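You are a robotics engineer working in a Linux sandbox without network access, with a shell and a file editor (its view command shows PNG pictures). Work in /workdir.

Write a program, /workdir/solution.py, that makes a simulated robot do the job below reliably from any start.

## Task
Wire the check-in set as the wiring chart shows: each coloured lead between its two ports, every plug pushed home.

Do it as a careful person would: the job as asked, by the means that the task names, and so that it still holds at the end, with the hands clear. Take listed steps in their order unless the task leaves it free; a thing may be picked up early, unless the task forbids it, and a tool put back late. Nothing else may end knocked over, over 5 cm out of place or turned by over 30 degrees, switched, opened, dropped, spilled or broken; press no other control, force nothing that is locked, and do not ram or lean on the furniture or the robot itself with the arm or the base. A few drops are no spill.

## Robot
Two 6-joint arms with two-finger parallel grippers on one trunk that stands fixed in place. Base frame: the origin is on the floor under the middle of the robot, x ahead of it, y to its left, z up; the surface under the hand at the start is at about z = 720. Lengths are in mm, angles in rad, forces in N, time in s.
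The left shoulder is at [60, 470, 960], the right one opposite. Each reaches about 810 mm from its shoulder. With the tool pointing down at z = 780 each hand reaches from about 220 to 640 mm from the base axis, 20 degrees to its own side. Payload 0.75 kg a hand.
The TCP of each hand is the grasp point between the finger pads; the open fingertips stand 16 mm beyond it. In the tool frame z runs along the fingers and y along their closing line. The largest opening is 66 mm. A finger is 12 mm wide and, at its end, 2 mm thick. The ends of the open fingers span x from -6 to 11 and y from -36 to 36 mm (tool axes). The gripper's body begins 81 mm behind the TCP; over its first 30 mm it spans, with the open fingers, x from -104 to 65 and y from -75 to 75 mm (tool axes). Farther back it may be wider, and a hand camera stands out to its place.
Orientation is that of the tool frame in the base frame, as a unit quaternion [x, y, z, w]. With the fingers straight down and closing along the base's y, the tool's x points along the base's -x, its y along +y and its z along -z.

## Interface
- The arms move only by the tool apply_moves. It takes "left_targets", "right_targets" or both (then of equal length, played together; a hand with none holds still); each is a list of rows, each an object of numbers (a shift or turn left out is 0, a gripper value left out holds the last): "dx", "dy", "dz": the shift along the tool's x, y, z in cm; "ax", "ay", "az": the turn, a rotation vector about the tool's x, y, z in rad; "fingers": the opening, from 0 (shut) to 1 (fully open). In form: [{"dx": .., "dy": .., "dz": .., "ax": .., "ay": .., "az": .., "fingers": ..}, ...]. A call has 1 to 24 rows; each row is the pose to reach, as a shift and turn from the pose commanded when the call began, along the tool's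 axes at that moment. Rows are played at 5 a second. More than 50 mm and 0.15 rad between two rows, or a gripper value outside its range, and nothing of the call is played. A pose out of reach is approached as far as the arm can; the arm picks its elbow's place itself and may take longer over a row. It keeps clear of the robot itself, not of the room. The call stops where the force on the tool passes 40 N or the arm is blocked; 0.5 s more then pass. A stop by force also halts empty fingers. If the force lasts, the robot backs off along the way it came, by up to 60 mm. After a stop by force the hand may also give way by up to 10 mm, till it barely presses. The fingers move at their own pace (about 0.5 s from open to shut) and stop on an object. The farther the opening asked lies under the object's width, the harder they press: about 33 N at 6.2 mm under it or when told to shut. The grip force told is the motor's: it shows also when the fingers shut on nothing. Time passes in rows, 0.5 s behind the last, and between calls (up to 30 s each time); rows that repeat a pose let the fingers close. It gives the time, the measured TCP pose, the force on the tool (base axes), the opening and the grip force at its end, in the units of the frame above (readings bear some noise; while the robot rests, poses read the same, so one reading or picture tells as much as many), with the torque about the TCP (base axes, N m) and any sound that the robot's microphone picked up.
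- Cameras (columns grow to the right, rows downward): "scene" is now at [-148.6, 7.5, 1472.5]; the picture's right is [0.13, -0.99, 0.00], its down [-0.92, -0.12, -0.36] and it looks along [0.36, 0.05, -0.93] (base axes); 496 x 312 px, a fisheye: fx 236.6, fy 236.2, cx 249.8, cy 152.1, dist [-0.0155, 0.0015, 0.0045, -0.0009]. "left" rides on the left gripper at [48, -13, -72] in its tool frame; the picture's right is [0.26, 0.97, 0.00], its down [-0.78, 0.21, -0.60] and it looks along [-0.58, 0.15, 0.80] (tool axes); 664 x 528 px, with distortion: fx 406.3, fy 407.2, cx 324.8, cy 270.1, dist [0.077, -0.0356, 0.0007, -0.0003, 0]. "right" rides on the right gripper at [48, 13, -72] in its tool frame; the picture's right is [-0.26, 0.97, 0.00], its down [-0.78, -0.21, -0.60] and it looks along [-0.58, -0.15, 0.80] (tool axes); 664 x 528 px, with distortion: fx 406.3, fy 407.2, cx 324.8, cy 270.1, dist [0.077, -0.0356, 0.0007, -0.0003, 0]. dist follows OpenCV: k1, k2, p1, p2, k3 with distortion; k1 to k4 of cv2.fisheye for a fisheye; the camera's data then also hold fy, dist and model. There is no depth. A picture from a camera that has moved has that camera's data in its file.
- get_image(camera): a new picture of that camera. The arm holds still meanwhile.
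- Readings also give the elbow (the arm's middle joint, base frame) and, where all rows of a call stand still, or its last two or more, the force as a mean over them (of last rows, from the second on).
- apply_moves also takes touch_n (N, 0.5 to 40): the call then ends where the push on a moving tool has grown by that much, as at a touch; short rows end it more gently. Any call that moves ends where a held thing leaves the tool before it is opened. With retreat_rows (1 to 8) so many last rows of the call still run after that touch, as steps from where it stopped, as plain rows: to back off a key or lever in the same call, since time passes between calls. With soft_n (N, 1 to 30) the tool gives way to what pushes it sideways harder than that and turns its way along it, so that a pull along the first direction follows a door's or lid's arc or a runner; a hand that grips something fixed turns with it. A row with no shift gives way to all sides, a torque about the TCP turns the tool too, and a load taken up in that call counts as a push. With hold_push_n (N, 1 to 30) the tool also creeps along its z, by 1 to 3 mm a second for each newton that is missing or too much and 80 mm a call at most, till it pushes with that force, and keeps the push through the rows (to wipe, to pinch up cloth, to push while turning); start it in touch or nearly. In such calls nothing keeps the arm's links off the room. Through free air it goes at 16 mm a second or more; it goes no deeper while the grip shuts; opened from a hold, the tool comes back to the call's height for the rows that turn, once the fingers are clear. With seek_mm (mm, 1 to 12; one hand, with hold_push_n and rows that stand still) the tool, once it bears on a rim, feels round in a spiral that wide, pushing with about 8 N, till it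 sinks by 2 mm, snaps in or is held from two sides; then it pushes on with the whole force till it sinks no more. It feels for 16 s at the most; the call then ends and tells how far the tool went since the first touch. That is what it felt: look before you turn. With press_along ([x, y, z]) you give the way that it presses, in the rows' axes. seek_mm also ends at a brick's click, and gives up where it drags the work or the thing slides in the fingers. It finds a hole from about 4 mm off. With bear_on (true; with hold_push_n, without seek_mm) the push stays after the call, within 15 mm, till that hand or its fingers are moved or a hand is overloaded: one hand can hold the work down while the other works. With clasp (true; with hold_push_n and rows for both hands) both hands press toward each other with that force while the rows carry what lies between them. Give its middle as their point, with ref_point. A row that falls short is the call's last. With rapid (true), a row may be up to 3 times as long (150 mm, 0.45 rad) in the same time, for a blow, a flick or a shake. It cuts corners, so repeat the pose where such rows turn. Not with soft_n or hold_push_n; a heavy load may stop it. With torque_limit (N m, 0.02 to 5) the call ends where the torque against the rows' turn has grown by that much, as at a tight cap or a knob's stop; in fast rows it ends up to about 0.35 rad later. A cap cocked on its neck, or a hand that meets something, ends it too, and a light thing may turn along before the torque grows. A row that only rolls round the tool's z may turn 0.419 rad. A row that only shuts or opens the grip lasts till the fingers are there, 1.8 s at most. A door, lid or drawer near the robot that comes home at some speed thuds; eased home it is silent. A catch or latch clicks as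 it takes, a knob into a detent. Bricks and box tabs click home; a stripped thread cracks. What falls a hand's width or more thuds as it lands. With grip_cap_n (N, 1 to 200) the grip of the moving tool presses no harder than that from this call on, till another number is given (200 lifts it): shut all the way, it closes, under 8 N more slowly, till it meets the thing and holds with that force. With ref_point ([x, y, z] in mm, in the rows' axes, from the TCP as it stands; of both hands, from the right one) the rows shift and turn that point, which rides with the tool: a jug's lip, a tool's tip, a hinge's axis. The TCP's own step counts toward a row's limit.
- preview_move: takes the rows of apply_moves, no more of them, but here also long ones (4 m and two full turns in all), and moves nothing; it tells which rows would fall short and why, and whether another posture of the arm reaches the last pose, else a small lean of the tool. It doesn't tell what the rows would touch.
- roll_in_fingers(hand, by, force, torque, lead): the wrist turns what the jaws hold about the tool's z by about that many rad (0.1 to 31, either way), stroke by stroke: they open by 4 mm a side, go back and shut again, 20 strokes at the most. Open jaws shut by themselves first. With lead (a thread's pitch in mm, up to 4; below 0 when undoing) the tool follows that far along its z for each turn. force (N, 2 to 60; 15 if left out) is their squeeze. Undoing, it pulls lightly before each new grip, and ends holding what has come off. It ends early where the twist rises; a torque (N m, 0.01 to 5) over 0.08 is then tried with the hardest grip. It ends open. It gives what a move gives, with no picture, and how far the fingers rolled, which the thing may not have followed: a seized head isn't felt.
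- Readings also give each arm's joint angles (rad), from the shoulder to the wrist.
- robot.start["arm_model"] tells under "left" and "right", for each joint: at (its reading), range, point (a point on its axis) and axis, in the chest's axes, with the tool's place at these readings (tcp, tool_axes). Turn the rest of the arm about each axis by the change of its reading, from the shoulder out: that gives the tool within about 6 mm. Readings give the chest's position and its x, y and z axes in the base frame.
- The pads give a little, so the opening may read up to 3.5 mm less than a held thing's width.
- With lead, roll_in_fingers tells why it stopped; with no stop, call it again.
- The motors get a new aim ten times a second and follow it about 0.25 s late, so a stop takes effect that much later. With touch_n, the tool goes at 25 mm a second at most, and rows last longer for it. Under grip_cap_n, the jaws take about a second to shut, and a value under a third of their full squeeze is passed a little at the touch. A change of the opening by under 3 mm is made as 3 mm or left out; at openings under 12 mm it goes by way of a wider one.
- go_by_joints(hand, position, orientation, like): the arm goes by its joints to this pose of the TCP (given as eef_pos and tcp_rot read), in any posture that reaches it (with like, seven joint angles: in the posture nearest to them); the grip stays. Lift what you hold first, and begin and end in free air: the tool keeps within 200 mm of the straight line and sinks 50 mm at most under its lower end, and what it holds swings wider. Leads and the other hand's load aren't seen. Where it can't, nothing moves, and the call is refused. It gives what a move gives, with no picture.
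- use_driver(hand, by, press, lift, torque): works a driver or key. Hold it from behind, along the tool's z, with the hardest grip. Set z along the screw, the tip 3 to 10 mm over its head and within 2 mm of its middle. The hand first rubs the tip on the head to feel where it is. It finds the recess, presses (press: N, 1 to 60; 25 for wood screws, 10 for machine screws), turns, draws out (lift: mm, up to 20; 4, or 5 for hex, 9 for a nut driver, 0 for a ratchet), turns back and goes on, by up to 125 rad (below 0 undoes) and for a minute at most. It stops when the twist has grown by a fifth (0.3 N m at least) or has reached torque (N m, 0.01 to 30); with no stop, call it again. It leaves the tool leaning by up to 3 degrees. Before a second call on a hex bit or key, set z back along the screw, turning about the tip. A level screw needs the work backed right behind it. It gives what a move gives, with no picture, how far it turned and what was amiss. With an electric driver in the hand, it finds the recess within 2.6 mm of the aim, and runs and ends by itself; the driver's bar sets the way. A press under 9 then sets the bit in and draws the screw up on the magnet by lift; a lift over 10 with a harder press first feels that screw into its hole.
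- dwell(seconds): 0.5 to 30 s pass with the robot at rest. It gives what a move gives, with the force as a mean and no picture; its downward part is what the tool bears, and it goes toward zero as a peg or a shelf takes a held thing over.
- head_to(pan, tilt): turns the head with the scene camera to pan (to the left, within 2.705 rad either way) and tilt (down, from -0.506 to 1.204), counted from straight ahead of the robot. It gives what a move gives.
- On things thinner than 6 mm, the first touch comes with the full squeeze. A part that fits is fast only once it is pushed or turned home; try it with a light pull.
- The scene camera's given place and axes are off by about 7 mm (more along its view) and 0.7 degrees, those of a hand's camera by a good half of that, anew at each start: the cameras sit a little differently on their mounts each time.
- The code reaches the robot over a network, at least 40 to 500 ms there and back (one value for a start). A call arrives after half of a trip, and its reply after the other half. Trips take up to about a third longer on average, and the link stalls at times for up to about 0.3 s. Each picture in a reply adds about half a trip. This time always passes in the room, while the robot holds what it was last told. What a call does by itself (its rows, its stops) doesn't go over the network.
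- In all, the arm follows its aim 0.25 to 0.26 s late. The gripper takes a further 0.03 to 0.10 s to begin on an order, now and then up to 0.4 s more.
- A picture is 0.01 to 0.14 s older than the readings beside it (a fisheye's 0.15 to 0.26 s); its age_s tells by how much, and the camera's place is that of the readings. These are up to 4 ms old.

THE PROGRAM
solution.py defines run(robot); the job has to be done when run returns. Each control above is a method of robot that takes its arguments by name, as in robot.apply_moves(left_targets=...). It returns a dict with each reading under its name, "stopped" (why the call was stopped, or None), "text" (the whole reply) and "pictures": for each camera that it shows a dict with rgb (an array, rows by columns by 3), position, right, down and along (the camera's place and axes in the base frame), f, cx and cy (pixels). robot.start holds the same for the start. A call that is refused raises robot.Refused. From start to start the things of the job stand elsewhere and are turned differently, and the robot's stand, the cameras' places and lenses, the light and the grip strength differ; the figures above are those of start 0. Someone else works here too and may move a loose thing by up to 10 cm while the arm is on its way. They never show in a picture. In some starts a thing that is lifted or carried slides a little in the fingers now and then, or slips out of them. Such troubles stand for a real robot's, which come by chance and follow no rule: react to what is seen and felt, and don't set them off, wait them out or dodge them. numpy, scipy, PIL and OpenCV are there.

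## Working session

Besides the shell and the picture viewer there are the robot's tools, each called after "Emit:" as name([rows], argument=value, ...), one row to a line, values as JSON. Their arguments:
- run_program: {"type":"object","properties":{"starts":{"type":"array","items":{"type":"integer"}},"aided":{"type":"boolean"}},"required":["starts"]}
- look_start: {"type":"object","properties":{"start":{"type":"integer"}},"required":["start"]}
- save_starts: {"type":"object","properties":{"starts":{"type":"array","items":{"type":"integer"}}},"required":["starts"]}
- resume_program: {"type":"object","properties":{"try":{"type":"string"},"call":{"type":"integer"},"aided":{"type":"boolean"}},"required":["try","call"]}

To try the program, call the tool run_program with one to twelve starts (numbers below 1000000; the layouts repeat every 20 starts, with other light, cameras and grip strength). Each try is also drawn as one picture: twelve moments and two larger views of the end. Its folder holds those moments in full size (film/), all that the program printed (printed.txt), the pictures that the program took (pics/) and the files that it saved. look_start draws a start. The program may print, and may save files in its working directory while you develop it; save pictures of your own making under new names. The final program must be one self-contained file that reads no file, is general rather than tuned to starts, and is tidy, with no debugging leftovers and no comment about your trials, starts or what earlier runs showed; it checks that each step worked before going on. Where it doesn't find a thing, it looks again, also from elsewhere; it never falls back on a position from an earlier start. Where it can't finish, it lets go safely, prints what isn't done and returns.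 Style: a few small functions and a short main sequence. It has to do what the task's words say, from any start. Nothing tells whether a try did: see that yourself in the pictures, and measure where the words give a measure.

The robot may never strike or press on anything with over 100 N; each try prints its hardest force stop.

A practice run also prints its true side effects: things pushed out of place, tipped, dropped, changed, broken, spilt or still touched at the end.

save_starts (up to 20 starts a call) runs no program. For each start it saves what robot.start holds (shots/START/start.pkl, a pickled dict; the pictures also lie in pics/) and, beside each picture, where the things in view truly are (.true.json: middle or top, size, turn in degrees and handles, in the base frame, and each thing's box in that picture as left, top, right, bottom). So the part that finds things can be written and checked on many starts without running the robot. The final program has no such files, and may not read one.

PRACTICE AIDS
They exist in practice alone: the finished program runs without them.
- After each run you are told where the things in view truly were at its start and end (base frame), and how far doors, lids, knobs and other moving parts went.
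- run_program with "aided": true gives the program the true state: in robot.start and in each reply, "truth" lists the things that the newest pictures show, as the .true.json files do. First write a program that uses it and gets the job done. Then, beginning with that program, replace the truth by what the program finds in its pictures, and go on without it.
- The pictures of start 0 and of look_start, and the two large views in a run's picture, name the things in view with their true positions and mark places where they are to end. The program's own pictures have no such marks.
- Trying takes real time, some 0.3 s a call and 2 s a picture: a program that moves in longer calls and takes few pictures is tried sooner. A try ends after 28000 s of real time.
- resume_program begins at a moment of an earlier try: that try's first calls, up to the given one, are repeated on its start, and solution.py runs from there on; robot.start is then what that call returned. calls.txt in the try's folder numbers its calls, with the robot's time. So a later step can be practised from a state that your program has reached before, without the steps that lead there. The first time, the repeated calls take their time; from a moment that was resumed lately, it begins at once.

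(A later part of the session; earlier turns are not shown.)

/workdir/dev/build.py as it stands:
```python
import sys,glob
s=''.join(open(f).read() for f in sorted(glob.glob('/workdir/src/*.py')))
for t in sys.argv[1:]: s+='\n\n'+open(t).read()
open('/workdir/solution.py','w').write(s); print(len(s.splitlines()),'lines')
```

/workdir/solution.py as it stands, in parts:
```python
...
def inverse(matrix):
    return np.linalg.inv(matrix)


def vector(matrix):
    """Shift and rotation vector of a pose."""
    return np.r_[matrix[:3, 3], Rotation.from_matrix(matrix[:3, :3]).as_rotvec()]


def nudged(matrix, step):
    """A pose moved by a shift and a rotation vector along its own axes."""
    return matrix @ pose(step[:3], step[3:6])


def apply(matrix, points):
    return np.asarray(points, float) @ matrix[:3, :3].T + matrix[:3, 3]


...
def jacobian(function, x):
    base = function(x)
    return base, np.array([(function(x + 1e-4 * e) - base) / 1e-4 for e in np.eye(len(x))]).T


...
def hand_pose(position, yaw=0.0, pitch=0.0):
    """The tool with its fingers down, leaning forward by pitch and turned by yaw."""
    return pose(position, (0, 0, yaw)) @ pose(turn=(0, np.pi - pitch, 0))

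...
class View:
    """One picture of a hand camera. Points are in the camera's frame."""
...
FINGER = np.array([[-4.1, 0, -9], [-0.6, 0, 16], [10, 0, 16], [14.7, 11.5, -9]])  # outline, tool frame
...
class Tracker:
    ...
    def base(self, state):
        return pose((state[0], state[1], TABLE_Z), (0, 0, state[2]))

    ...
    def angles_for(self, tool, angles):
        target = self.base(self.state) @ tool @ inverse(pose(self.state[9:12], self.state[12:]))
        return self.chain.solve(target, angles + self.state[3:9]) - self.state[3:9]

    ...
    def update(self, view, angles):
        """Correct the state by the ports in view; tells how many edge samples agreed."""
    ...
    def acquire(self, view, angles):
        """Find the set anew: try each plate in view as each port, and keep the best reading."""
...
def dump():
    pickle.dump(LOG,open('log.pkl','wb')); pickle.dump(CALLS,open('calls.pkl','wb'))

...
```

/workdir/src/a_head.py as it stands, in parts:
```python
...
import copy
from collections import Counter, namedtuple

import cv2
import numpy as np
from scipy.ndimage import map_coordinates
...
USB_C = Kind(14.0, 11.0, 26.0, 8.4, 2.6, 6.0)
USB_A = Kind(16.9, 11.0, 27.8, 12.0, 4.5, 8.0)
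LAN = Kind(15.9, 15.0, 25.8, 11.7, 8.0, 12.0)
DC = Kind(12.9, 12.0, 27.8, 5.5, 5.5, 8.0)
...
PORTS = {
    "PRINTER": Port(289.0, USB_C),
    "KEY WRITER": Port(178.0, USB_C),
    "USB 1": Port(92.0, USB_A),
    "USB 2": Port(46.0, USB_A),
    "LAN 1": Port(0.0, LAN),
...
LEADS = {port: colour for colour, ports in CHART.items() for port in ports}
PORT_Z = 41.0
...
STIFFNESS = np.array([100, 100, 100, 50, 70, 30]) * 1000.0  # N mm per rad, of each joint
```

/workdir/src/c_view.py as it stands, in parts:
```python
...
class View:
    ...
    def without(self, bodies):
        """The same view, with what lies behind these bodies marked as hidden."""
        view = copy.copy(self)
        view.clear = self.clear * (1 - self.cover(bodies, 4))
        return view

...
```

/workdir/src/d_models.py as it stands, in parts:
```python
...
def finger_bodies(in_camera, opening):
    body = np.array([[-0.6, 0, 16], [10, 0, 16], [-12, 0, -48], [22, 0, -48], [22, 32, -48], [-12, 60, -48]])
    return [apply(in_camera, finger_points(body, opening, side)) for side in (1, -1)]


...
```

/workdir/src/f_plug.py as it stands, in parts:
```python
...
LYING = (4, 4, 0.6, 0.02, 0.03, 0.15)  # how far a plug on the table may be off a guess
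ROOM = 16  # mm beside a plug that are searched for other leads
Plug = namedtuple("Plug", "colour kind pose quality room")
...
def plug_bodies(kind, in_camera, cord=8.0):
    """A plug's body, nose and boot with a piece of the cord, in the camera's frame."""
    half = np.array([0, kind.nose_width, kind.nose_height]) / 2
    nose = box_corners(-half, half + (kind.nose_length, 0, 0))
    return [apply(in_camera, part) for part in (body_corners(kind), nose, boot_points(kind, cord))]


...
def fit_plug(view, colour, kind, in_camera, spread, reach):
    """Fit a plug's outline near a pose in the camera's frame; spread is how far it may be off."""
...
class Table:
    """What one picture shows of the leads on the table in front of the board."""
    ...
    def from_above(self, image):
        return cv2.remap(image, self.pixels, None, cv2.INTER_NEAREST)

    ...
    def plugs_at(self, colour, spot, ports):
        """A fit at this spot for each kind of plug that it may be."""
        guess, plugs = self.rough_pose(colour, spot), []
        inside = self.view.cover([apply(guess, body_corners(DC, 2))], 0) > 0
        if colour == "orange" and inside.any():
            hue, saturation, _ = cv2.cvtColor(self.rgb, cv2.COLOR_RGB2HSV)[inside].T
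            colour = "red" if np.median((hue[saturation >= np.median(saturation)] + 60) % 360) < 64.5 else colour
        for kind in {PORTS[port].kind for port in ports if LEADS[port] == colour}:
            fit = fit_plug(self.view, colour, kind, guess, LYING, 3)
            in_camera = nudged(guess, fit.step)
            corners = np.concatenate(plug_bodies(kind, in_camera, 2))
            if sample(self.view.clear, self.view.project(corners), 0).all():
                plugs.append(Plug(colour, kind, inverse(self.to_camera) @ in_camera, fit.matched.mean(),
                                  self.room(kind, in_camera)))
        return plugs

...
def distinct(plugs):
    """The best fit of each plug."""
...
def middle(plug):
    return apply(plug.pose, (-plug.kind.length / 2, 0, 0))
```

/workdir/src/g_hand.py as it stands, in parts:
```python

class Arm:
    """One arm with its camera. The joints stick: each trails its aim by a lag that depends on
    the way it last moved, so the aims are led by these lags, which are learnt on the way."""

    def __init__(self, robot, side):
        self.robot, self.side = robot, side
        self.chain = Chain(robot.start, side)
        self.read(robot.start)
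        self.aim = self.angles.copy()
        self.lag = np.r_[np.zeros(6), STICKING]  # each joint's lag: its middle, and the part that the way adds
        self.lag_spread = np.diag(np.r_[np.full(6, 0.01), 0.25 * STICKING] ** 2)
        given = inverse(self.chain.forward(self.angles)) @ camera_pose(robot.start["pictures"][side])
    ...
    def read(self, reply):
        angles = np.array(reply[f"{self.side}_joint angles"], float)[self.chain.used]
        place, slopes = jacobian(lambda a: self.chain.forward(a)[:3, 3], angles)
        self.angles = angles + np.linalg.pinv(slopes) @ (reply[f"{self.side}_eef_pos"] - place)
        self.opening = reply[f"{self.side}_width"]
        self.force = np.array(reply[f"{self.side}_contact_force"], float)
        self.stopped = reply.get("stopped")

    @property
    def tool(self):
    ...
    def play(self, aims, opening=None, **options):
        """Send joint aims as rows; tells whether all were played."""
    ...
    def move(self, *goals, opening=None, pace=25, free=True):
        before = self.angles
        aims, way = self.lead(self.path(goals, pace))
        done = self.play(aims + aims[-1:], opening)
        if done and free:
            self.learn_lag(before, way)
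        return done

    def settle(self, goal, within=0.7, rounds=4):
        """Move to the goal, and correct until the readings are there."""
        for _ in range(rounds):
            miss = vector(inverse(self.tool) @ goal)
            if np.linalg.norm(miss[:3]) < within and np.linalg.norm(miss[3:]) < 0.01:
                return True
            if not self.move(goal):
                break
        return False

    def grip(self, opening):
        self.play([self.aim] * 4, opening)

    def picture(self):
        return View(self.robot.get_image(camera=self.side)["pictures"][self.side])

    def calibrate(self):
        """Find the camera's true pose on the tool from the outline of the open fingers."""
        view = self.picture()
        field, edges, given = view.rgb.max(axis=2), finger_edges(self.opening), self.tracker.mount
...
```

View /workdir/tmp/a.png

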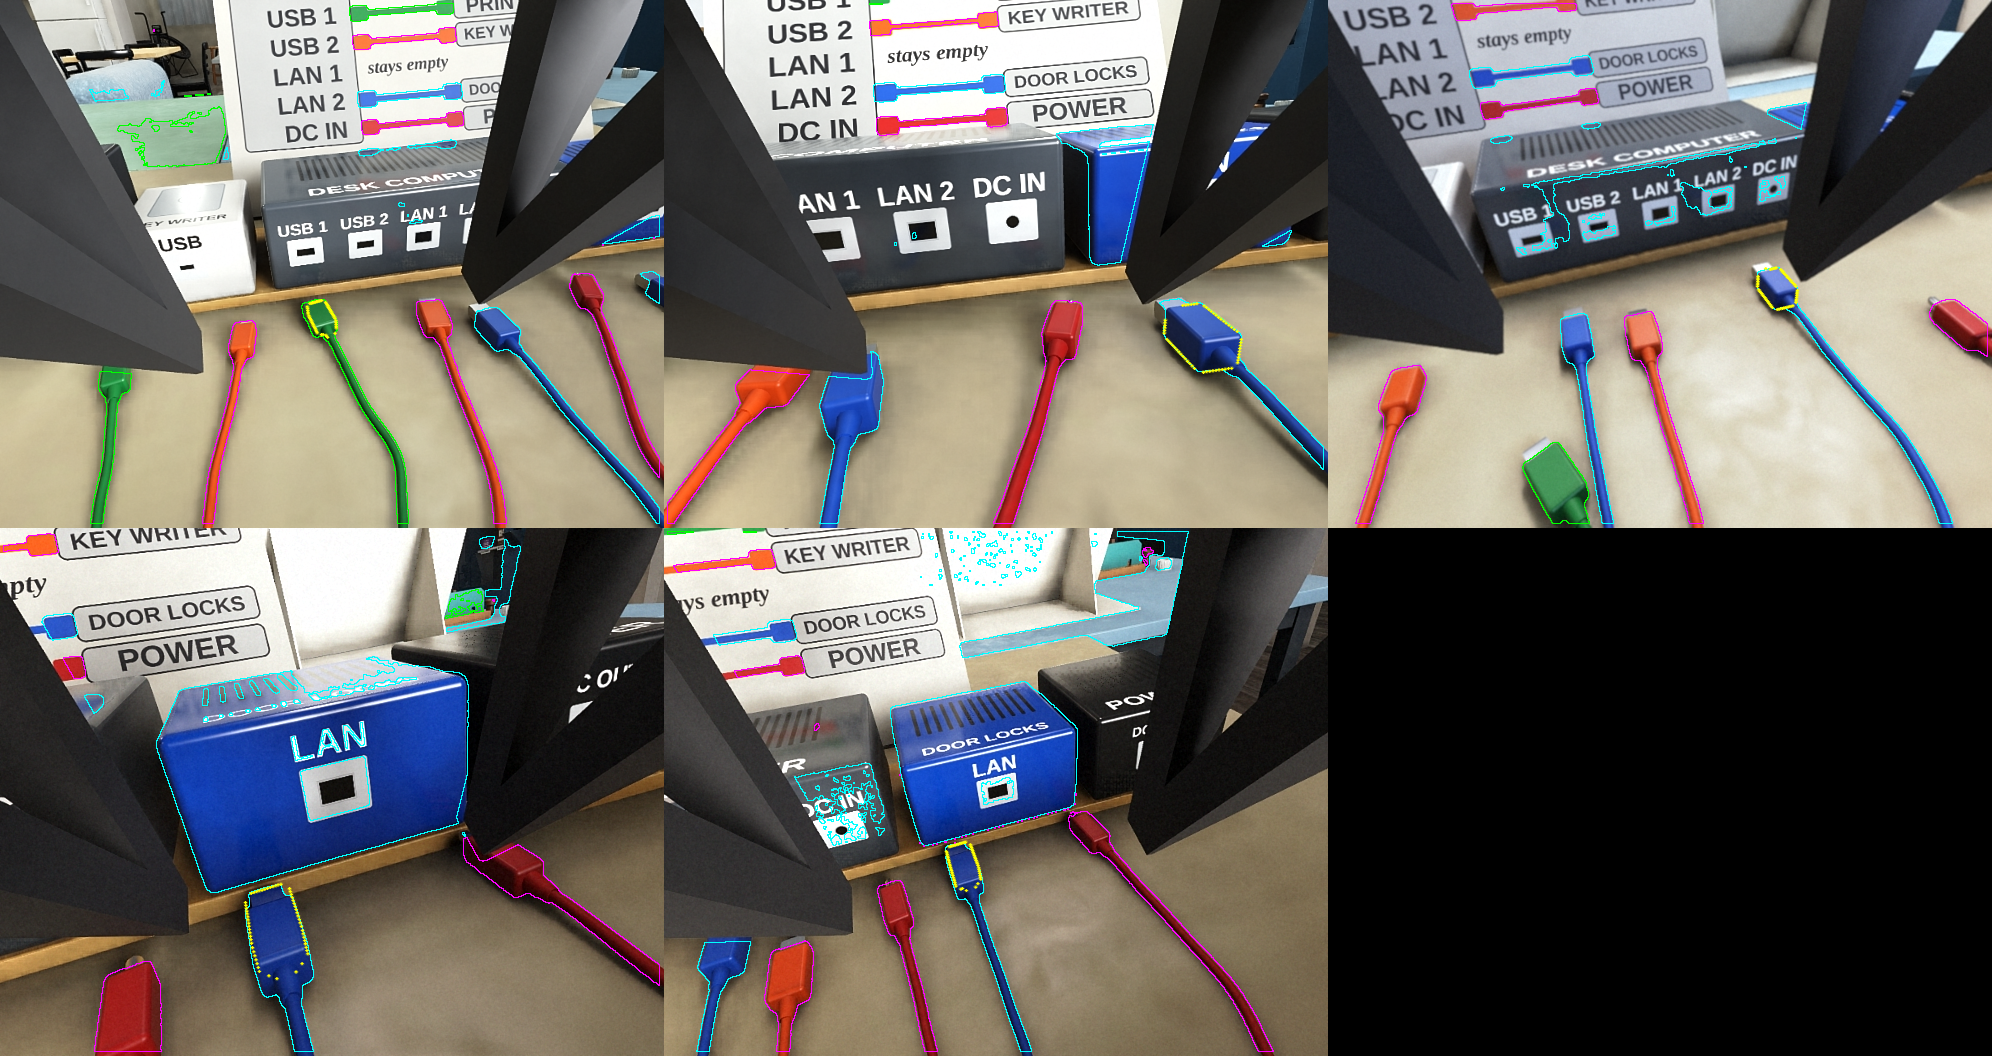

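```bash
cd /workdir && python3 - <<'E'
def sub(f,a,b,n=1):
    s=open(f).read(); assert s.count(a)>=1,(f,a); open(f,'w').write(s.replace(a,b,n))
sub('src/f_plug.py','''        for kind in {PORTS[port].kind for port in ports if LEADS[port] == colour}:
            fit = fit_plug(self.view, colour, kind, guess, LYING, 3)
            in_camera = nudged(guess, fit.step)
''','''        kinds = {PORTS[port].kind for port in ports if LEADS[port] == colour}
        for kind, back in product(kinds, (0, 7)):  # a shiny nose may look like a part of the body
            start = guess @ pose((-back, 0, 0))
            fit = fit_plug(self.view, colour, kind, start, LYING, 3)
            in_camera = nudged(start, fit.step)
''')
sub('src/a_head.py','namedtuple\n\n','namedtuple\nfrom itertools import product\n\n')
sub('src/g_hand.py','''    def grip(self''','''    def ease(self, tool):
        """How far, in rad, the joints keep from their limits and from singular postures at a pose."""
        angles = self.tracker.angles_for(tool, self.chain.zero)
        if np.linalg.norm(vector(inverse(tool) @ self.tracker.tool(angles))) > 0.5:
            return -1.0
        low, high = self.chain.limits.T
        return min((angles - low).min() - 0.1, (high - angles).min() - 0.03, angles[2] - 0.42, angles[4] - 0.22)

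    def go(self, position, pitch=0.0, **options):
        """Move to a place in the base frame."""
        return self.move(inverse(self.tracker.base(self.tracker.state)) @ hand_pose(position, 0, pitch), **options)

    def park(self):
        self.go((340, 380 if self.side == "left" else -380, 1000), opening=66, pace=40)

    def grip(self''')
sub('src/g_hand.py','''        self.stopped = reply.get("stopped")
''','''        self.stopped = reply.get("stopped")
        self.sounds = [line for line in reply["text"].splitlines() if line.startswith("heard:")]
''')
sub('src/g_hand.py','''    def picture(self):
        return View(self.robot.get_image(camera=self.side)["pictures"][self.side])
''','''    def picture(self):
        return View(self.robot.get_image(camera=self.side)["pictures"][self.side])

    def view(self):
        return self.picture().without(finger_bodies(inverse(self.tracker.mount), self.opening))
''')
s=open('src/g_hand.py').read()
a=s.index('    def settle('); b=s.index('    def ease(')
s=s[:a]+'''    def settle(self, goal, within, rounds):
        """Correct the tool's place until the readings are at the goal."""
        for _ in range(rounds):
            if np.linalg.norm(self.tool[:3, 3] - goal[:3, 3]) < within or not self.move(goal):
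                break

'''+s[b:]
open('src/g_hand.py','w').write(s.replace('\n\n\nclass Arm','\n\nclass Arm'))
E
cat > src/h_hold.py <<'E'


# ---------------------------------------------------------------- handling a plug

IN_HAND = np.array([1.5, 0.5, 1.0, 0.01, 0.04, 0.015])  # how far a held plug may be off its last pose
PUSHES = (0, 3, 6, 9, 12, 15, 18, 21, 24, 27, 30)  # N


def port_pose(port, depth=0.0):
    """A plug's pose on a port's axis; at depth 0 it is home."""
    return pose((depth, PORTS[port].y, PORT_Z))


def seated_bodies(arm, seated):
    return [body for port in seated for body in plug_bodies(PORTS[port].kind, inverse(arm.camera) @ port_pose(port))]


def look(arm, seated, held=()):
    """Take a picture, and correct the arm's place by the ports that it shows."""
    view = arm.view()
    arm.tracker.update(view.without(seated_bodies(arm, seated) + list(held)), arm.angles)
    return view


def grasp_pose(plug, pitch, height=0.0):
    """The tool's pose with the fingertips beside the rear of a lying plug, just off the table."""
    tool = hand_pose((0, 0, 0), np.arctan2(plug.pose[1, 0], plug.pose[0, 0]), pitch)
    spot = apply(plug.pose, (7 - plug.kind.length, 0, 0))
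    tool[:3, 3] = (*spot[:2], 1.5 + height) - tool[:3, :3] @ FINGER[2]
    return tool


def clear_of_boxes(tool):
    """Whether the gripper's body stays above the boxes; the printer is the tall one."""
    face = apply(tool, [(x, y, -81) for x in np.linspace(-104, 65, 9) for y in (-75, 0, 75)])
    return all((face[:, 0] < -8) | (face[:, 2] > np.where(face[:, 1] > 225, 120, 90)))


class Hold:
    """A plug in an arm's fingers."""

    def __init__(self, arm, plug, seated):
        self.arm, self.colour, self.kind, self.seated = arm, plug.colour, plug.kind, seated
        self.in_tool = inverse(arm.tool) @ plug.pose

    def centre(self):
        """Closing fingers set the plug straight between them."""
        upright = hand_pose((0, 0, 0))
        self.in_tool = inverse(upright) @ nudged(np.eye(4), vector(upright @ self.in_tool) * [1, 0, 1, 0, 1, 0])

    @property
    def pose(self):
        return self.arm.tool @ self.in_tool

    def tool_for(self, plug):
        return plug @ inverse(self.in_tool)

    def gripped(self):
        return abs(self.arm.opening + 1.1 - self.kind.width) < 1.0

    def check(self, slack=1.0):
        """Look where the plug and the ports are; tells whether the plug is still held."""
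        in_camera = inverse(self.arm.tracker.mount) @ self.in_tool
        view = look(self.arm, self.seated, plug_bodies(self.kind, in_camera, 30))
        for spread, reach in ((slack, 12), (4, 36)):
            fit = fit_plug(view, self.colour, self.kind, in_camera, IN_HAND * [spread, 1, spread, 1, spread, 1], reach)
            if fit.matched.sum() > max(8, 0.65 * fit.seen.sum()):
                self.in_tool = nudged(self.in_tool, fit.step)
                break
        return self.gripped()

    def nose(self, port):
        """Where the tip of the nose is from the mouth of a port."""
        return apply(inverse(port_pose(port)) @ self.pose, (self.kind.nose_length, 0, 0))

    def carry(self, goal):
        """Lift the plug over the other leads, and bring it down at the goal."""
        above = pose((min(0, -50 - goal[0, 3]), 0, 80 - goal[2, 3])) @ goal
        rise = pose((min(0, -50 - self.pose[0, 3]), 0, 80 - self.pose[2, 3])) @ self.arm.tool
        return (self.arm.move(rise, self.tool_for(above), pace=18) and self.check(2)
                and self.arm.move(self.tool_for(goal), pace=12) and self.check())

    def line_up(self, port, offset):
        """Creep along the port's axis until the nose is just short of it."""
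        self.arm.move(self.tool_for(pose((0, *offset)) @ port_pose(port, -20 - self.kind.nose_length)))
        for gap in (13, 7, 2.5):
            if not self.check():
                return False
            goal = pose((-gap, *offset) - self.nose(port)) @ self.arm.tool
            self.arm.play([self.arm.aim + self.arm.tracker.angles_for(goal, self.arm.angles) - self.arm.angles] * 2)
        return self.check()

    def push(self, port, offset):
        """Push along the axis, harder and harder, until the plug snaps home or proves to be stuck."""
        arm, in_tool = self.arm, self.in_tool
        lag, turn, drift = arm.aim - arm.angles, arm.tool[:3, :3], np.zeros(3)
        tip = apply(in_tool, (self.kind.nose_length, 0, 0))
        for force in PUSHES:
            place, slopes = jacobian(lambda a: apply(arm.tracker.tool(a), tip), arm.angles)
            target = np.r_[place[0] + (2 if force < 4 else 0), port_pose(port)[1:3, 3] + offset]
            drift[1:] += 0.6 * (target - place)[1:] * (force > 0)
            goal = pose(target + drift - turn @ tip)
            goal[:3, :3] = turn
            aim = arm.tracker.angles_for(goal, arm.angles) + lag + slopes[0] * force / STIFFNESS
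            arm.play([(aim + arm.aim) / 2, aim, aim])
            snapped = any("snap" in sound or "click" in sound for sound in arm.sounds)
            held = self.check()
            if snapped or arm.stopped or not held or (force >= 9 and self.nose(port)[0] < 1):
                break
        if not arm.stopped:
            arm.play([(arm.angles + arm.lag[:6] + arm.aim) / 2] + [arm.angles + arm.lag[:6]] * 2)
        return snapped

    def plug_in(self, port):
        waiting = port_pose(port, -32 - self.kind.nose_length)
        if not self.carry(waiting):
            return False
        for offset in ((0, 0), (0, 1.2), (0, -1.2)):
            if not self.line_up(port, offset):
                return False
            if self.push(port, offset):
                return True
            self.arm.move(pose((-12, 0, 0)) @ self.arm.tool, pace=3, free=False)
            if not (self.arm.move(self.tool_for(waiting)) and self.check()):
                return False
        return False

    def put_down(self, spot):
        goal = pose((*spot, self.kind.height / 2))
        if self.gripped() and self.carry(pose((0, 0, 15)) @ goal):
            self.arm.move(self.tool_for(goal), pace=5, free=False)


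def let_go(arm, opening):
    """Open the fingers and draw them up and back."""
    arm.grip(opening)
    arm.move(pose((-8, 0, 25)) @ arm.tool, pose((-25, 0, 65)) @ arm.tool, pace=12)


def pick_up(arm, plug, pitch, seated):
    """Come down on a plug, looking again at each stage. Gives the hold, or None."""
    arm.move(grasp_pose(plug, pitch, 110), grasp_pose(plug, pitch, 48), opening=50)
    view = look(arm, seated)
    near = [other for other in Table(view.without(seated_bodies(arm, seated)), arm.camera).plugs(set(LEADS) - seated)
            if other[:2] == plug[:2] and np.linalg.norm(middle(other) - middle(plug)) < 15]
    if not near:
        return None
    plug = near[0]
    opening = plug.kind.width + 2 * np.clip(plug.room - 3.5, 3.5, 8)
    for height, spread in ((18, 3), (0, 2)):
        goal = grasp_pose(plug, pitch, height + (4.5 if plug.room < 4 else 0))
        arm.move(goal, opening=opening, pace=8)
        arm.settle(goal, 1.2, 2)
        fit = fit_plug(look(arm, seated), plug.colour, plug.kind, inverse(arm.camera) @ plug.pose,
                       (spread, spread, 0.7, 0.01, 0.01, 0.03 * spread), 7 * spread)
        if fit.matched.sum() < 0.5 * fit.seen.sum():
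            let_go(arm, opening)
            return None
        plug = plug._replace(pose=nudged(plug.pose, fit.step))
    hold = Hold(arm, plug, seated)
    arm.grip(0)
    if not hold.gripped():
        let_go(arm, opening)
        return None
    hold.centre()
    arm.move(pose((-5, 0, 22)) @ goal, pace=8)
    hold.check()
    return hold
E
cat > src/i_job.py <<'E'


# ---------------------------------------------------------------- the job

PITCHES = np.radians([30, 25, 35, 20])  # how far the hand may lean back over a plug that it pushes
UPRIGHT = np.radians([10, 0])  # leans that only serve to move a plug on the table
VIEWS = ((-170, 120, 10), (-205, 180, -10), (-130, 120, -5))  # x, z and lean of the hand in a search
Step = namedtuple("Step", "cost plug port arm pitch direct")


def find_set(arm):
    """Calibrate an arm's camera, and find the ports with it."""
    y = 50 if arm.side == "left" else -120
    for shift, height, pitch in ((0, 0, 0), (50, 30, 0.2), (-50, -20, -0.2), (100, 0, 0.1)):
        arm.go((340, y + shift, 830 + height), pitch, opening=66)
        if arm.calibrate():
            break
    for shift, height, pitch in ((0, 0, 0.35), (60, 30, 0.25), (-60, -20, 0.45), (120, 20, 0.35), (-120, 20, 0.35)):
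        arm.go((330, y + shift, 860 + height), pitch)
        if arm.tracker.acquire(arm.view(), arm.angles):
            return True
    return False


def in_front_of(plug, port):
    """Whether a plug lies where the lead from this port will hang."""
    x, y, _ = apply(plug.pose, (10 - plug.kind.length, 0, 0))
    return x > -100 and abs(y - PORTS[port].y) < 27


class Job:
    def __init__(self, robot):
        self.arms = Arm(robot, "left"), Arm(robot, "right")
        self.active = None
        self.seated, self.tries = set(), Counter()
        self.plugs, self.taken = [], np.zeros(Table.GRID.shape[:2], np.uint8)
        for arm in self.arms:
            arm.park()

    def use(self, arm):
        """Give an arm the room in front of the set."""
        if self.active not in (None, arm):
            self.active.park()
        self.active = arm
        return arm

    def arm_at(self, y):
        return self.use(self.arms[0 if y > 0 else 1])

    def open_ports(self):
        return [port for port in LEADS if port not in self.seated]

    def search(self):
        """Find the loose plugs; where some are missing, look again from elsewhere."""
        ports, found = self.open_ports(), []
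        self.taken[:] = 0
        sway = 37 * sum(self.tries.values()) % 60 - 30
        for round_, (x, z, lean) in enumerate(VIEWS):
            places = [y for y in np.arange(-380, 300, 110) + sway + 45 * round_
                      if y < 320 and (round_ or any(abs(y - PORTS[port].y) < 140 for port in ports))]
            for y in places[::-1] if self.active is self.arms[0] else places:
                arm = self.arm_at(y)
                arm.move(hand_pose((x, y, z), 0, np.radians(lean)), opening=66, pace=35)
                table = Table(look(arm, self.seated).without(seated_bodies(arm, self.seated)), arm.camera)
                self.taken |= table.from_above(table.leads)
                found += table.plugs(ports)
            self.plugs = distinct(found)
            if len(self.pairs()) == len(ports):
                break

    def pairs(self):
        """The loose plugs, each with the port that it goes to."""
        pairs = []
        for colour, kind in {plug[:2] for plug in self.plugs}:
            ports = [port for port in self.open_ports() if (LEADS[port], PORTS[port].kind) == (colour, kind)]
            plugs = [plug for plug in self.plugs if plug[:2] == (colour, kind)][:len(ports)]
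            ways = [[(middle(plug)[1] - PORTS[port].y) ** 2 for port in ports] for plug in plugs]
            pairs += [(plugs[a], ports[b]) for a, b in zip(*linear_sum_assignment(ways))]
        return pairs

    def steps(self, plug, port):
        """The ways to put a plug into its port, or else to lay it in a better place."""
        blocks = sum(in_front_of(other, port) for other in self.plugs if other is not plug)
        blocking = any(in_front_of(plug, other) for other in self.open_ports() if other != port)
        cost = 40 * self.tries[port] + 4 * (ROOM - plug.room) - 0.1 * plug.pose[0, 3]
        for arm, pitch in product(self.arms, np.r_[PITCHES, UPRIGHT]):
            grasp = grasp_pose(plug, pitch)
            ease = arm.ease(grasp) if clear_of_boxes(grasp) else -1
            if ease < 0:
                continue
            at_port = arm.ease(port_pose(port) @ inverse(plug.pose) @ grasp) if pitch in PITCHES else -1
            lean = 10 * abs(pitch - PITCHES[0])
            if at_port > 0 and plug.room >= 4:
                yield Step(cost + 100 * blocks + lean - 60 * min(ease, at_port, 0.1), plug, port, arm, pitch, True)
            yield Step(cost + (70 if blocking else 250) + lean - 60 * min(ease, 0.2), plug, port, arm, pitch, False)

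    def free_spot(self, hold, port):
        """A place on the table near a port, within reach and away from the leads."""
        free = cv2.distanceTransform(1 - self.taken, cv2.DIST_L2, 5)
        spots = []
        for x, y in product(range(-130, -60, 15), range(-110, 111, 10)):
            plug = Plug(hold.colour, hold.kind, pose((x, PORTS[port].y + y, hold.kind.height / 2)), 1, ROOM)
            row, column = np.int32(middle(plug)[:2] - Table.GRID[0, 0, :2])
            room = min(free[row - 15:row + 15, column].min(), 25)
            blocking = any(in_front_of(plug, other) for other in LEADS if other != port)
            spots.append((0.15 * abs(y) - room + 30 * blocking, plug.pose))
        for _, spot in sorted(spots, key=lambda entry: entry[0]):
            tool = hold.tool_for(spot)
            if clear_of_boxes(tool) and hold.arm.ease(tool) > 0:
                return spot[:2, 3]
        return hold.pose[:2, 3]

    def advance(self):
        """Seat one more plug, or make way for one."""
        self.search()
        steps = [step for pair in self.pairs() for step in self.steps(*pair)]
        if not steps:
            self.tries[None] += 1
            return
        _, plug, port, arm, pitch, direct = min(steps, key=lambda step: step.cost)
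        self.tries[port] += 1
        hold = pick_up(self.use(arm), plug, pitch, self.seated)
        if hold is None:
            return
        if direct and hold.plug_in(port):
            self.seated.add(port)
        else:
            hold.put_down(self.free_spot(hold, port))
        let_go(arm, plug.kind.width + 14)


def run(robot):
    job = Job(robot)
    if all(find_set(job.use(arm)) for arm in job.arms):
        while job.open_ports() and sum(job.tries.values()) < 24:
            job.advance()
    job.use(None)
    print(f"Not plugged in: {', '.join(job.open_ports())}" if job.open_ports() else "All leads are plugged in.")
E
cat > dev/log.py <<'E'
import pickle, traceback, time as _time
np.set_printoptions(suppress=True,precision=1,linewidth=200)
LOG=[]; CALLS=[]; TXT=open('log.txt','w'); ST=dict(n=0,truth=None,t=0)
NAMES={USB_C:'C',USB_A:'A',LAN:'LAN',DC:'DC'}
def say(*a): print(f"[{ST['n']}]",*a,file=TXT,flush=True)
def deg(M):
    v=vector(M); return np.r_[v[:3],np.degrees(v[3:])]
class Spy:
    def __init__(s,r): s.r=r; s.start=r.start
    def __getattr__(s,k):
        f=getattr(s.r,k)
        def g(**kw):
            out=f(**kw); ST['n']+=1; ST['t']=out.get('time_s',ST['t'])
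            if out.get('truth'): ST['truth']=out['truth']
            ex=[l for l in out['text'].split('\n') if not l.startswith(('left_','right','chest','head','time','left joints'))] if k!='get_image' else []
            if ex: say('   REPLY',' | '.join(ex)[:330])
            return out
        return g
def wrap(owner,name,after):
    f=owner[name] if isinstance(owner,dict) else getattr(owner,name)
    def g(*a,**k):
        n=ST['n']; r=f(*a,**k); after(r,n,*a,**k); return r
    if isinstance(owner,dict): owner[name]=g
    else: setattr(owner,name,g)
G=globals()
def a_play(r,n,arm,aims,opening=None,**o):
    CALLS.append(dict(n=ST['n'],side=arm.side,aims=np.array(aims),q=arm.angles.copy(),lag=arm.lag.copy(),force=arm.force,tool=arm.tool,stopped=arm.stopped))
wrap(Arm,'play',a_play)
def a_update(r,n,tr,view,angles): ST['m']=r
wrap(Tracker,'update',a_update)
def a_look(r,n,arm,seated,held=()):
    LOG.append(dict(n=ST['n'],side=arm.side,tool=arm.tool,mount=arm.tracker.mount,opening=arm.opening,seated=set(seated),truth=ST['truth'],m=ST['m'],angles=arm.angles,aim=arm.aim,force=arm.force,state=arm.tracker.state,fits=[]))
wrap(G,'look',a_look)
def a_fit(r,n,view,colour,kind,c,spread,reach):
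    ST['fit']=(int(r.matched.sum()),int(r.seen.sum()))
    if spread is not LYING: LOG[-1]['fits'].append((colour,tuple(kind),nudged(c,r.step),ST['fit']))
wrap(G,'fit_plug',a_fit)
def a_check(r,n,h,slack=1):
    arm=h.arm; v=deg(h.pose@pose((h.kind.nose_length,0,0))); p=min(PORTS.values(),key=lambda p:abs(p.y-v[1])); v[1]-=p.y; v[2]-=PORT_Z
    LOG[-1]['held']=h.in_tool
    say('  nose',v,'in',deg(hand_pose((0,0,0),0,ST['pitch'])@h.in_tool),ST['fit'],len(LOG[-1]['fits']),'m',ST['m'],'F',arm.force.round(),'w',arm.opening)
wrap(Hold,'check',a_check)
def a_push(r,n,h,port,off):
    say('PUSH',port,off,r); ST['pushes'].append(f"{'ok' if r else 'NO'}@{PUSHES[min(len(PUSHES)-1,sum(l['n']>n for l in LOG)-1)]}{'s' if any(c['stopped'] for c in CALLS if c['n']>n) else ''}/{h.nose(port)[0]-h.kind.nose_length:.1f}")
wrap(Hold,'push',a_push)
wrap(Hold,'line_up',lambda r,n,h,port,off: say('LINED',port,off,r))
wrap(Hold,'put_down',lambda r,n,h,spot: (say('PUT',spot),ST['pushes'].append('put')))
def a_search(r,n,job):
    say('SEARCH from',n,[(p.colour[0]+NAMES[p.kind],deg(p.pose)[[0,1,5]].round().astype(int).tolist(),round(float(p.quality),2),int(p.room)) for p in job.plugs])
    if len(job.pairs())<len(job.open_ports()): ST['pushes'].append(f'missing{len(job.open_ports())-len(job.pairs())}')
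wrap(Job,'search',a_search)
_pick=pick_up
def pick_up(arm,plug,pitch,seated,*a):
    ST['pitch']=pitch; ST['what']=f"[{ST['n']}] {arm.side[0]}{np.degrees(pitch):.0f} {plug.colour[0]}{NAMES[plug.kind]} {deg(plug.pose)[[0,1,5]].round().astype(int).tolist()} r{plug.room}"
    say('PICK',ST['what']); r=_pick(arm,plug,pitch,seated,*a); say('PICKED',r is not None,arm.opening,ST['fit'])
    if r is None: ST['pushes'].append('nopick')
    return r
_adv=Job.advance
def advance(job):
    ST['pushes']=[]; ST['what']='-'; s=set(job.seated); _adv(job); print(ST['what'],*ST['pushes'],*(job.seated-s)); say('DONE',ST['what'],*ST['pushes'],*(job.seated-s))
Job.advance=advance
wrap(Arm,'calibrate',lambda r,n,arm: say('CAL',arm.side,r))
wrap(Tracker,'acquire',lambda r,n,tr,v,a: say('ACQ',r,tr.state[:3]))
_run=run
def run(robot):
    try: _run(Spy(robot))
    except Exception: traceback.print_exc(file=TXT); print(traceback.format_exc()[-600:])
    finally:
        print('calls',ST['n'],'t',ST['t'],'cpu',round(_time.process_time())); pickle.dump(LOG,open('log.pkl','wb')); pickle.dump(CALLS,open('calls.pkl','wb')); TXT.close()
E
python3 dev/build.py dev/log.py && python3 -c "
import ast;ast.parse(open('solution.py').read())"; python3 dev/t12.py
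```

```text
1086 lines
004_start0 right far 1.0 ['miss green plug 16.9 d=305', 'false green 14.0 0.76 [-22.11  89.89   5.59] d=305']
004_start0 right near 0.5 ['false blue 15.9 0.92 [ -82.49 -155.42    7.58] d=151']
004_start1 right far 1.0 ['false blue 15.9 0.86 [-85.95 -55.44   7.36] d=261']
004_start6 right far 0.6 ['false blue 15.9 0.60 [ -89.83 -122.97    7.46] d=267']
004_start7 right fing 0.5 ['false red 12.9 0.80 [ -36.73 -246.44    5.5 ] d=226']
168 [0.58 0.71 0.87 0.95] [ 0.24  0.15 -0.1 ] [0.39 0.62 0.51] [  0   0   0   0   1   0   0   0   1   0   0   0   0   1   0   1 164]
```

Emit:
run_program(starts=[0], aided=true)

```text
start 0: the program ran to its end; ended at 736 s after 559 calls; force stops 3, the hardest at 40 N; side effects: none; picture: runs/010_start0/film.png
truly, at the start (base frame, mm): green lead middle [372.0, 82.0, 723.0]; green plug middle [468.0, 168.0, 725.0], turned -78.0 degrees; green plug middle [494.0, 39.0, 725.0], turned -79.0 degrees; orange lead middle [368.0, 39.0, 724.0]; orange plug middle [481.0, 92.0, 725.0], turned -94.0 degrees; orange plug middle [474.0, -39.0, 725.0], turned -97.0 degrees; blue lead middle [345.0, -146.0, 723.0]; blue plug middle [454.0, -73.0, 727.0], turned -85.0 degrees; blue plug middle [462.0, -205.0, 727.0], turned -88.0 degrees; red lead middle [339.0, -161.0, 724.0]; red plug middle [479.0, -156.0, 726.0], turned -113.0 degrees; red plug middle [398.0, -264.0, 726.0], turned -111.0 degrees; short rail middle [375.0, 397.0, 728.0], turned 0.0 degrees
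truly, at the end (base frame, mm): green lead middle [372.0, 82.0, 723.0]; green plug middle [468.0, 168.0, 725.0], turned -78.0 degrees; green plug middle [494.0, 39.0, 725.0], turned -79.0 degrees; orange lead middle [352.0, 46.0, 724.0]; orange plug middle [445.0, 127.0, 725.0], turned -90.0 degrees; orange plug middle [475.0, -39.0, 725.0], turned -100.0 degrees; blue lead middle [345.0, -146.0, 723.0]; blue plug middle [454.0, -73.0, 727.0], turned -85.0 degrees; blue plug middle [462.0, -205.0, 727.0], turned -88.0 degrees; red lead middle [391.0, -272.0, 732.0]; red plug middle [481.0, -161.0, 726.0], turned -73.0 degrees; red plug middle [510.0, -354.0, 761.0], turned -90.0 degrees; short rail middle [375.0, 397.0, 728.0], turned 0.0 degrees; short rail middle [375.0, 443.0, 728.0], turned 0.0 degrees; long rail middle [430.0, 489.0, 728.0], turned 0.0 degrees; wiring chart middle [778.0, -108.0, 853.0], turned -93.0 degrees
[42] l30 gA [-22, 91, 11] r16 nopick
[72] l30 oC [-35, 141, -4] r16 NO@9/-6.2 NO@9/-5.6 NO@12/-5.3 put
[171] r30 rDC [-37, -111, -22] r16 nopick
[189] r30 oA [-42, 9, -10] r16 nopick
[206] l30 gC [-48, 222, 12] r16 nopick
[239] r30 bLAN [-56, -154, 2] r16 nopick
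[269] r30 bLAN [-64, -23, 5] r16 nopick
[287] r20 rDC [-119, -218, -22] r16 NO@18s/-1.6 put
[370] l30 gA [-22, 92, 11] r16 nopick
[413] r25 rDC [-35, -107, 17] r16 missing1 nopick
[445] r30 oA [-42, 9, -10] r16 nopick
[488] l30 gC [-49, 222, 13] r16 nopick
[521] r30 bLAN [-57, -155, 2] r16 nopick
**k); return r
                 ~^^^^^^^^
  File "solution.py", line 613, in play
    self.read(self.robot.apply_moves(**{f"{self.side}_targets": rows}, **options))
              ~~~~~~~~~~~~~~~~~~~~~~^^^^^^^^^^^^^^^^^^^^^^^^^^^^^^^^^^^^^^^^^^^^^
  File "solution.py", line 1030, in g
    out=f(**kw); ST['n']+=1; ST['t']=out.get('time_s',ST['t'])
           ~~~~~~~~~~~~^^
Refused: row 1 steps farther than a row can; nothing moved

calls 558 t 735.5 cpu 118
```

```bash
cd /workdir; cut -c1-230 runs/010_start0/log.txt | head -90
```

```text
[4] CAL left True
[6] ACQ True [518.4 -50.3  -0. ]
[9] CAL right True
[11] ACQ True [534.6 -65.9  -0. ]
[41] SEARCH from 11 [('bLAN', [-57, -154, 2], 1.0, 16), ('rDC', [-119, -219, -21], 1.0, 16), ('oA', [-41, 9, -7], 1.0, 16), ('oC', [-35, 141, -4], 1.0, 16), ('rDC', [-38, -111, -23], 1.0, 16), ('bLAN', [-65, -23, 5], 0.95, 16), ('
[42] PICK [42] l30 gA [-22, 91, 11] r16
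[44] PICKED False 50.0 (25, 58)
[44] DONE [42] l30 gA [-22, 91, 11] r16 nopick
[72] SEARCH from 44 [('oC', [-35, 141, -4], 1.0, 16), ('bLAN', [-64, -23, 5], 1.0, 16), ('rDC', [-37, -111, -23], 1.0, 16), ('rDC', [-119, -220, -21], 1.0, 16), ('oA', [-42, 9, -7], 1.0, 16), ('gA', [-22, 92, 11], 0.98, 16), ('bLA
[72] PICK [72] l30 oC [-35, 141, -4] r16
[83]   nose [-31.4 -35.7 -13.6  -0.    0.6  -4.4] in [ 19.1   0.3 -14.4  -0.    0.4  -0.2] (11, 11) 1 m 0 F [ 7. -9. -7.] w 13.0
[83] PICKED True 13.0 (11, 11)
[85]   nose [-44.1   1.3  40.3  -0.2  -0.6   0.1] in [ 19.3   0.3 -14.4  -0.    0.   -0.2] (11, 11) 1 m 83 F [ 7. -7. -5.] w 13.0
[87]   nose [-33.   -1.4  -1.    0.    0.2  -0.3] in [ 19.1   0.3 -14.4  -0.1   0.3  -0.2] (11, 11) 1 m 15 F [-6.  6.  4.] w 13.0
[89]   nose [-19.7   2.1  -1.5  -0.    0.2   0.3] in [ 19.1   0.3 -14.4  -0.1   0.3  -0.1] (11, 11) 1 m 32 F [-7.  8.  3.] w 13.0
[91]   nose [-13.3  -1.4   1.2   0.    0.1   0.4] in [ 19.2   0.3 -14.4  -0.1   0.1  -0.1] (11, 11) 1 m 51 F [-8.  7.  3.] w 13.0
[93]   nose [-7.3  0.9 -1.4  0.1  0.   0.7] in [ 19.3   0.3 -14.4  -0.1  -0.1  -0.1] (11, 11) 1 m 40 F [-8.  7.  3.] w 13.0
[95]   nose [-2.1  0.1  0.2  0.  -0.1  0.4] in [ 19.4   0.4 -14.5  -0.1  -0.2  -0.2] (9, 11) 1 m 37 F [-9.  8.  4.] w 13.0
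[95] LINED KEY WRITER (0, 0) True
[97]   nose [-0.8 -0.7  0.3  0.1 -1.3 -0. ] in [ 19.6   0.3 -14.2  -0.1  -1.4  -0.6] (11, 11) 1 m 39 F [-10.   8.   4.] w 13.0
[99]   nose [ 0.1 -1.3 -0.1  0.3 -0.4  0. ] in [ 19.6   0.3 -14.5  -0.1  -0.6  -0.4] (11, 11) 1 m 37 F [-13.  10.   4.] w 13.0
[101]   nose [ 0.2 -1.3 -0.2  0.2 -0.2  0.3] in [ 19.6   0.4 -14.6  -0.1  -0.4  -0.3] (11, 11) 1 m 37 F [-11.   5.   2.] w 13.0
[103]   nose [ 0.2 -1.4 -0.2  0.3 -0.1  0.3] in [ 19.6   0.3 -14.6  -0.1  -0.3  -0.3] (11, 11) 1 m 37 F [-12.   2.  -1.] w 13.0
[104] PUSH KEY WRITER (0, 0) False
[107]   nose [-33.   -1.7   0.7  -0.1   0.2  -0.1] in [ 19.4   0.3 -14.6  -0.2   0.1  -0.3] (11, 11) 1 m 21 F [ 7. -9. -6.] w 13.0
[109]   nose [-18.8   1.3   0.7  -0.1   0.3   0.5] in [ 19.3   0.3 -14.5  -0.2   0.1  -0.3] (11, 11) 1 m 38 F [-7.  8.  4.] w 13.0
[111]   nose [-14.1  -1.5   1.4  -0.1   0.1   0.3] in [ 19.4   0.3 -14.5  -0.2  -0.2  -0.3] (11, 11) 1 m 51 F [-8.  8.  3.] w 13.0
[113]   nose [-6.8  0.2  1.1 -0.1  0.2  0.3] in [ 19.4   0.3 -14.5  -0.2  -0.1  -0.3] (11, 11) 1 m 41 F [-8.  8.  4.] w 13.0
[115]   nose [-2.8  0.6  0.5 -0.1  0.1  0.2] in [ 19.5   0.4 -14.5  -0.1  -0.3  -0.3] (10, 11) 1 m 36 F [-9.  8.  2.] w 13.0
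[115] LINED KEY WRITER (0, 1.2) True
[117]   nose [-0.8 -0.5  2.  -0.1  0.   0.2] in [ 19.6   0.3 -14.6  -0.1  -0.4  -0.3] (11, 11) 1 m 36 F [-9.  7.  3.] w 13.0
[119]   nose [ 0.3 -0.5  2.2  0.  -0.2  0.3] in [ 19.7   0.3 -14.6  -0.1  -0.5  -0.4] (11, 11) 1 m 40 F [-14.  10.   4.] w 13.0
[121]   nose [ 0.3 -0.5  2.2  0.  -0.2  0.3] in [ 19.7   0.3 -14.6  -0.1  -0.4  -0.4] (11, 11) 1 m 38 F [-12.   6.   4.] w 13.0
[123]   nose [ 0.4 -0.4  2.1  0.  -0.4  0.5] in [ 19.8   0.4 -14.6   0.   -0.6  -0.4] (9, 11) 1 m 40 F [-20.  11.   5.] w 13.0
[124] PUSH KEY WRITER (0, 1.2) False
[127]   nose [-32.9  -0.8   0.8   0.2   0.5   0.1] in [ 19.5   0.3 -14.6  -0.    0.   -0.3] (11, 11) 1 m 20 F [ 8. -8. -6.] w 13.0
[129]   nose [-19.7  -0.1  -1.   -0.2  -0.1   0.4] in [ 19.4   0.3 -14.5  -0.1   0.   -0.3] (11, 11) 1 m 35 F [-7.  7.  3.] w 13.0
[131]   nose [-13.3  -1.8  -1.1  -0.2  -0.    0.2] in [ 19.3   0.3 -14.5  -0.1   0.1  -0.2] (11, 11) 1 m 52 F [-7.  8.  4.] w 13.0
[133]   nose [-7.1 -0.4 -1.3 -0.2 -0.1  0.1] in [ 19.4   0.3 -14.5  -0.1  -0.2  -0.2] (11, 11) 1 m 36 F [-8.  8.  4.] w 13.0
[135]   nose [-2.2  1.1 -1.5 -0.2 -0.1  0.1] in [ 19.5   0.3 -14.5  -0.1  -0.2  -0.3] (11, 11) 1 m 33 F [-8.  8.  3.] w 13.0
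[135] LINED KEY WRITER (0, -1.2) True
[137]   nose [-0.4 -0.7  0.1 -0.1 -1.6 -0.2] in [ 19.6   0.2 -14.    0.   -1.7  -0.6] (9, 11) 1 m 37 F [-8.  8.  4.] w 13.0
[139]   nose [ 0.5 -1.  -0.3 -0.1 -0.7  0. ] in [ 19.5   0.3 -14.4  -0.   -0.9  -0.4] (11, 11) 1 m 34 F [-14.  10.   4.] w 13.0
[141]   nose [ 0.7 -0.9 -0.3 -0.  -0.6  0.2] in [ 19.6   0.4 -14.4  -0.   -0.8  -0.4] (11, 11) 1 m 34 F [-12.   6.   4.] w 13.0
[143]   nose [ 1.  -0.6 -0.4 -0.1 -0.8  0.4] in [ 19.7   0.4 -14.5   0.   -0.9  -0.4] (11, 11) 1 m 32 F [-17.   8.   5.] w 13.0
[145]   nose [ 1.  -0.6 -0.4 -0.  -0.6  0.3] in [ 19.7   0.4 -14.5  -0.   -0.7  -0.3] (11, 11) 1 m 32 F [-21.   6.   2.] w 13.0
[146] PUSH KEY WRITER (0, -1.2) False
[149]   nose [-32.2   0.9  -0.2   0.    0.2   0. ] in [ 19.5   0.3 -14.4  -0.   -0.5  -0.3] (11, 11) 1 m 18 F [ 8. -8. -6.] w 13.0
[151]   nose [-63.    0.2  40.4  -0.2  -0.3  -0. ] in [ 19.3   0.3 -14.3  -0.1  -0.6  -0.3] (11, 11) 1 m 76 F [ 7. -9. -6.] w 13.0
[153]   nose [-63.4  -0.  -19.7  -0.2  -0.   -0.2] in [ 19.4   0.3 -14.4  -0.   -0.4  -0.2] (10, 11) 1 m 0 F [-5.  7.  6.] w 13.0
[154] PUT [-70. 178.]
[156] DONE [72] l30 oC [-35, 141, -4] r16 NO@9/-6.2 NO@9/-5.6 NO@12/-5.3 put
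[171] SEARCH from 156 [('oC', [-71, 178, 0], 1.0, 16), ('oA', [-42, 9, -10], 1.0, 16), ('bLAN', [-64, -22, 6], 1.0, 16), ('rDC', [-119, -220, -21], 1.0, 16), ('bLAN', [-57, -155, 2], 1.0, 16), ('rDC', [-37, -111, -22], 0.98, 16), 
[171] PICK [171] r30 rDC [-37, -111, -22] r16
[173] PICKED False 50.0 (41, 46)
[173] DONE [171] r30 rDC [-37, -111, -22] r16 nopick
[188] SEARCH from 173 [('rDC', [-119, -219, -21], 1.0, 16), ('rDC', [-38, -111, -22], 1.0, 16), ('oA', [-42, 9, -10], 1.0, 16), ('oC', [-71, 177, 0], 1.0, 16), ('gC', [-48, 222, 12], 0.8, 16), ('bLAN', [-64, -23, 5], 0.77, 16), ('
[189] PICK [189] r30 oA [-42, 9, -10] r16
[191] PICKED False 50.0 (39, 39)
[191] DONE [189] r30 oA [-42, 9, -10] r16 nopick
[206] SEARCH from 191 [('rDC', [-119, -219, -22], 1.0, 16), ('bLAN', [-57, -155, 2], 1.0, 16), ('bLAN', [-64, -22, 5], 1.0, 16), ('rDC', [-37, -111, -22], 1.0, 16), ('oA', [-41, 8, -10], 1.0, 16), ('oC', [-71, 178, 0], 1.0, 16), (
[206] PICK [206] l30 gC [-48, 222, 12] r16
[208] PICKED False 49.7 (14, 52)
[208] DONE [206] l30 gC [-48, 222, 12] r16 nopick
[238] SEARCH from 208 [('oC', [-71, 178, 0], 1.0, 16), ('oA', [-42, 9, -10], 1.0, 16), ('rDC', [-119, -220, -21], 1.0, 16), ('bLAN', [-56, -154, 2], 1.0, 16), ('rDC', [-38, -111, -22], 1.0, 16), ('gA', [-22, 91, 11], 0.93, 16), ('
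[239] PICK [239] r30 bLAN [-56, -154, 2] r16
[241] PICKED False 50.0 (53, 53)
[241] DONE [239] r30 bLAN [-56, -154, 2] r16 nopick
[269] SEARCH from 241 [('rDC', [-119, -219, -21], 1.0, 16), ('rDC', [-37, -111, -23], 1.0, 16), ('oC', [-71, 178, 0], 1.0, 16), ('oA', [-42, 9, -10], 1.0, 16), ('bLAN', [-57, -154, 2], 1.0, 16), ('bLAN', [-64, -23, 5], 0.98, 16), 
[269] PICK [269] r30 bLAN [-64, -23, 5] r16
[271] PICKED False 50.0 (50, 50)
[271] DONE [269] r30 bLAN [-64, -23, 5] r16 nopick
[286] SEARCH from 271 [('rDC', [-119, -218, -22], 1.0, 16), ('bLAN', [-64, -22, 5], 1.0, 16), ('oC', [-71, 178, 0], 1.0, 16), ('oA', [-42, 9, -10], 0.98, 16), ('bLAN', [-57, -155, 2], 0.97, 16), ('rDC', [-37, -111, -23], 0.94, 16)
[287] PICK [287] r20 rDC [-119, -218, -22] r16
[298]   nose [-118.1  -33.   -15.    -0.3    0.1  -21.8] in [ 16.1  -0.1 -14.1   0.1  -0.    0.1] (15, 15) 1 m 32 F [ 5.  2. -7.] w 11.9
[298] PICKED True 11.9 (15, 15)
[300]   nose [-43.9   1.5  36.9   0.   -0.   -0.1] in [ 16.1  -0.2 -14.1   0.1  -0.2   0. ] (15, 15) 1 m 29 F [-8. -2.  4.] w 11.9
[302]   nose [-29.6   0.2   1.5   0.4  -0.2  -0.3] in [ 16.1  -0.2 -14.    0.1  -0.2   0. ] (15, 15) 1 m 0 F [-4. -1.  2.] w 11.9
[304]   nose [-22.4   1.2  -1.2   0.1   0.7   0.3] in [ 16.1  -0.2 -14.1   0.1  -0.1  -0. ] (15, 15) 1 m 0 F [-9. -2.  2.] w 11.9
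[306]   nose [-13.2  -0.9  -0.4   0.    0.9   0.2] in [ 16.   -0.1 -14.1   0.2   0.1  -0. ] (15, 15) 1 m 0 F [-8. -2.  2.] w 11.9
[308]   nose [-7.4  0.4  0.6  0.   0.7  0.2] in [ 16.   -0.2 -14.1   0.2   0.   -0. ] (15, 15) 1 m 0 F [-9. -1.  2.] w 11.9
[310]   nose [-1.3  0.6  0.3  0.   1.1  0.1] in [ 16.1  -0.2 -14.2   0.2   0.3  -0. ] (15, 15) 1 m 0 F [-8. -1.  2.] w 11.9
[310] LINED POWER (0, 0) True
[312]   nose [-0.3  0.1 -0.5  0.   1.   0.1] in [ 16.2  -0.2 -14.3   0.2   0.2  -0.1] (15, 15) 1 m 0 F [-9. -2.  3.] w 11.9
[314]   nose [ 1.7  0.2 -0.6  0.1  0.8  0.3] in [ 16.2  -0.2 -14.3   0.2   0.   -0. ] (15, 15) 1 m 0 F [-10.  -2.   2.] w 11.9
[316]   nose [ 2.4  0.4 -0.4  0.1  0.7  0.2] in [ 16.2  -0.2 -14.3   0.2   0.   -0. ] (15, 15) 1 m 0 F [-18.  -3.  -1.] w 11.9
[318]   nose [ 3.3  0.5 -0.3  0.1  1.   0.2] in [ 16.2  -0.2 -14.3   0.2   0.3  -0.1] (14, 15) 1 m 0 F [-21.  -3.  -5.] w 11.9
[320]   nose [ 4.9  0.6 -0.4  0.4  2.7  0.2] in [ 16.   -0.2 -15.    0.4   2.   -0. ] (16, 16) 1 m 0 F [-28.  -5.  -3.] w 11.9
[322]   nose [ 6.2  0.8 -1.   0.5  3.5  0.4] in [ 16.   -0.2 -15.5   0.4   2.8   0.1] (15, 17) 1 m 0 F [-34.  -4.  -4.] w 11.9
[323]    REPLY stops so far: 1, the hardest at 40 N | stopped in row 3 (right hand): the force on the tool passed its limit at 40 N (the readings are from after the stop); the commanded pose is now the measured one
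```

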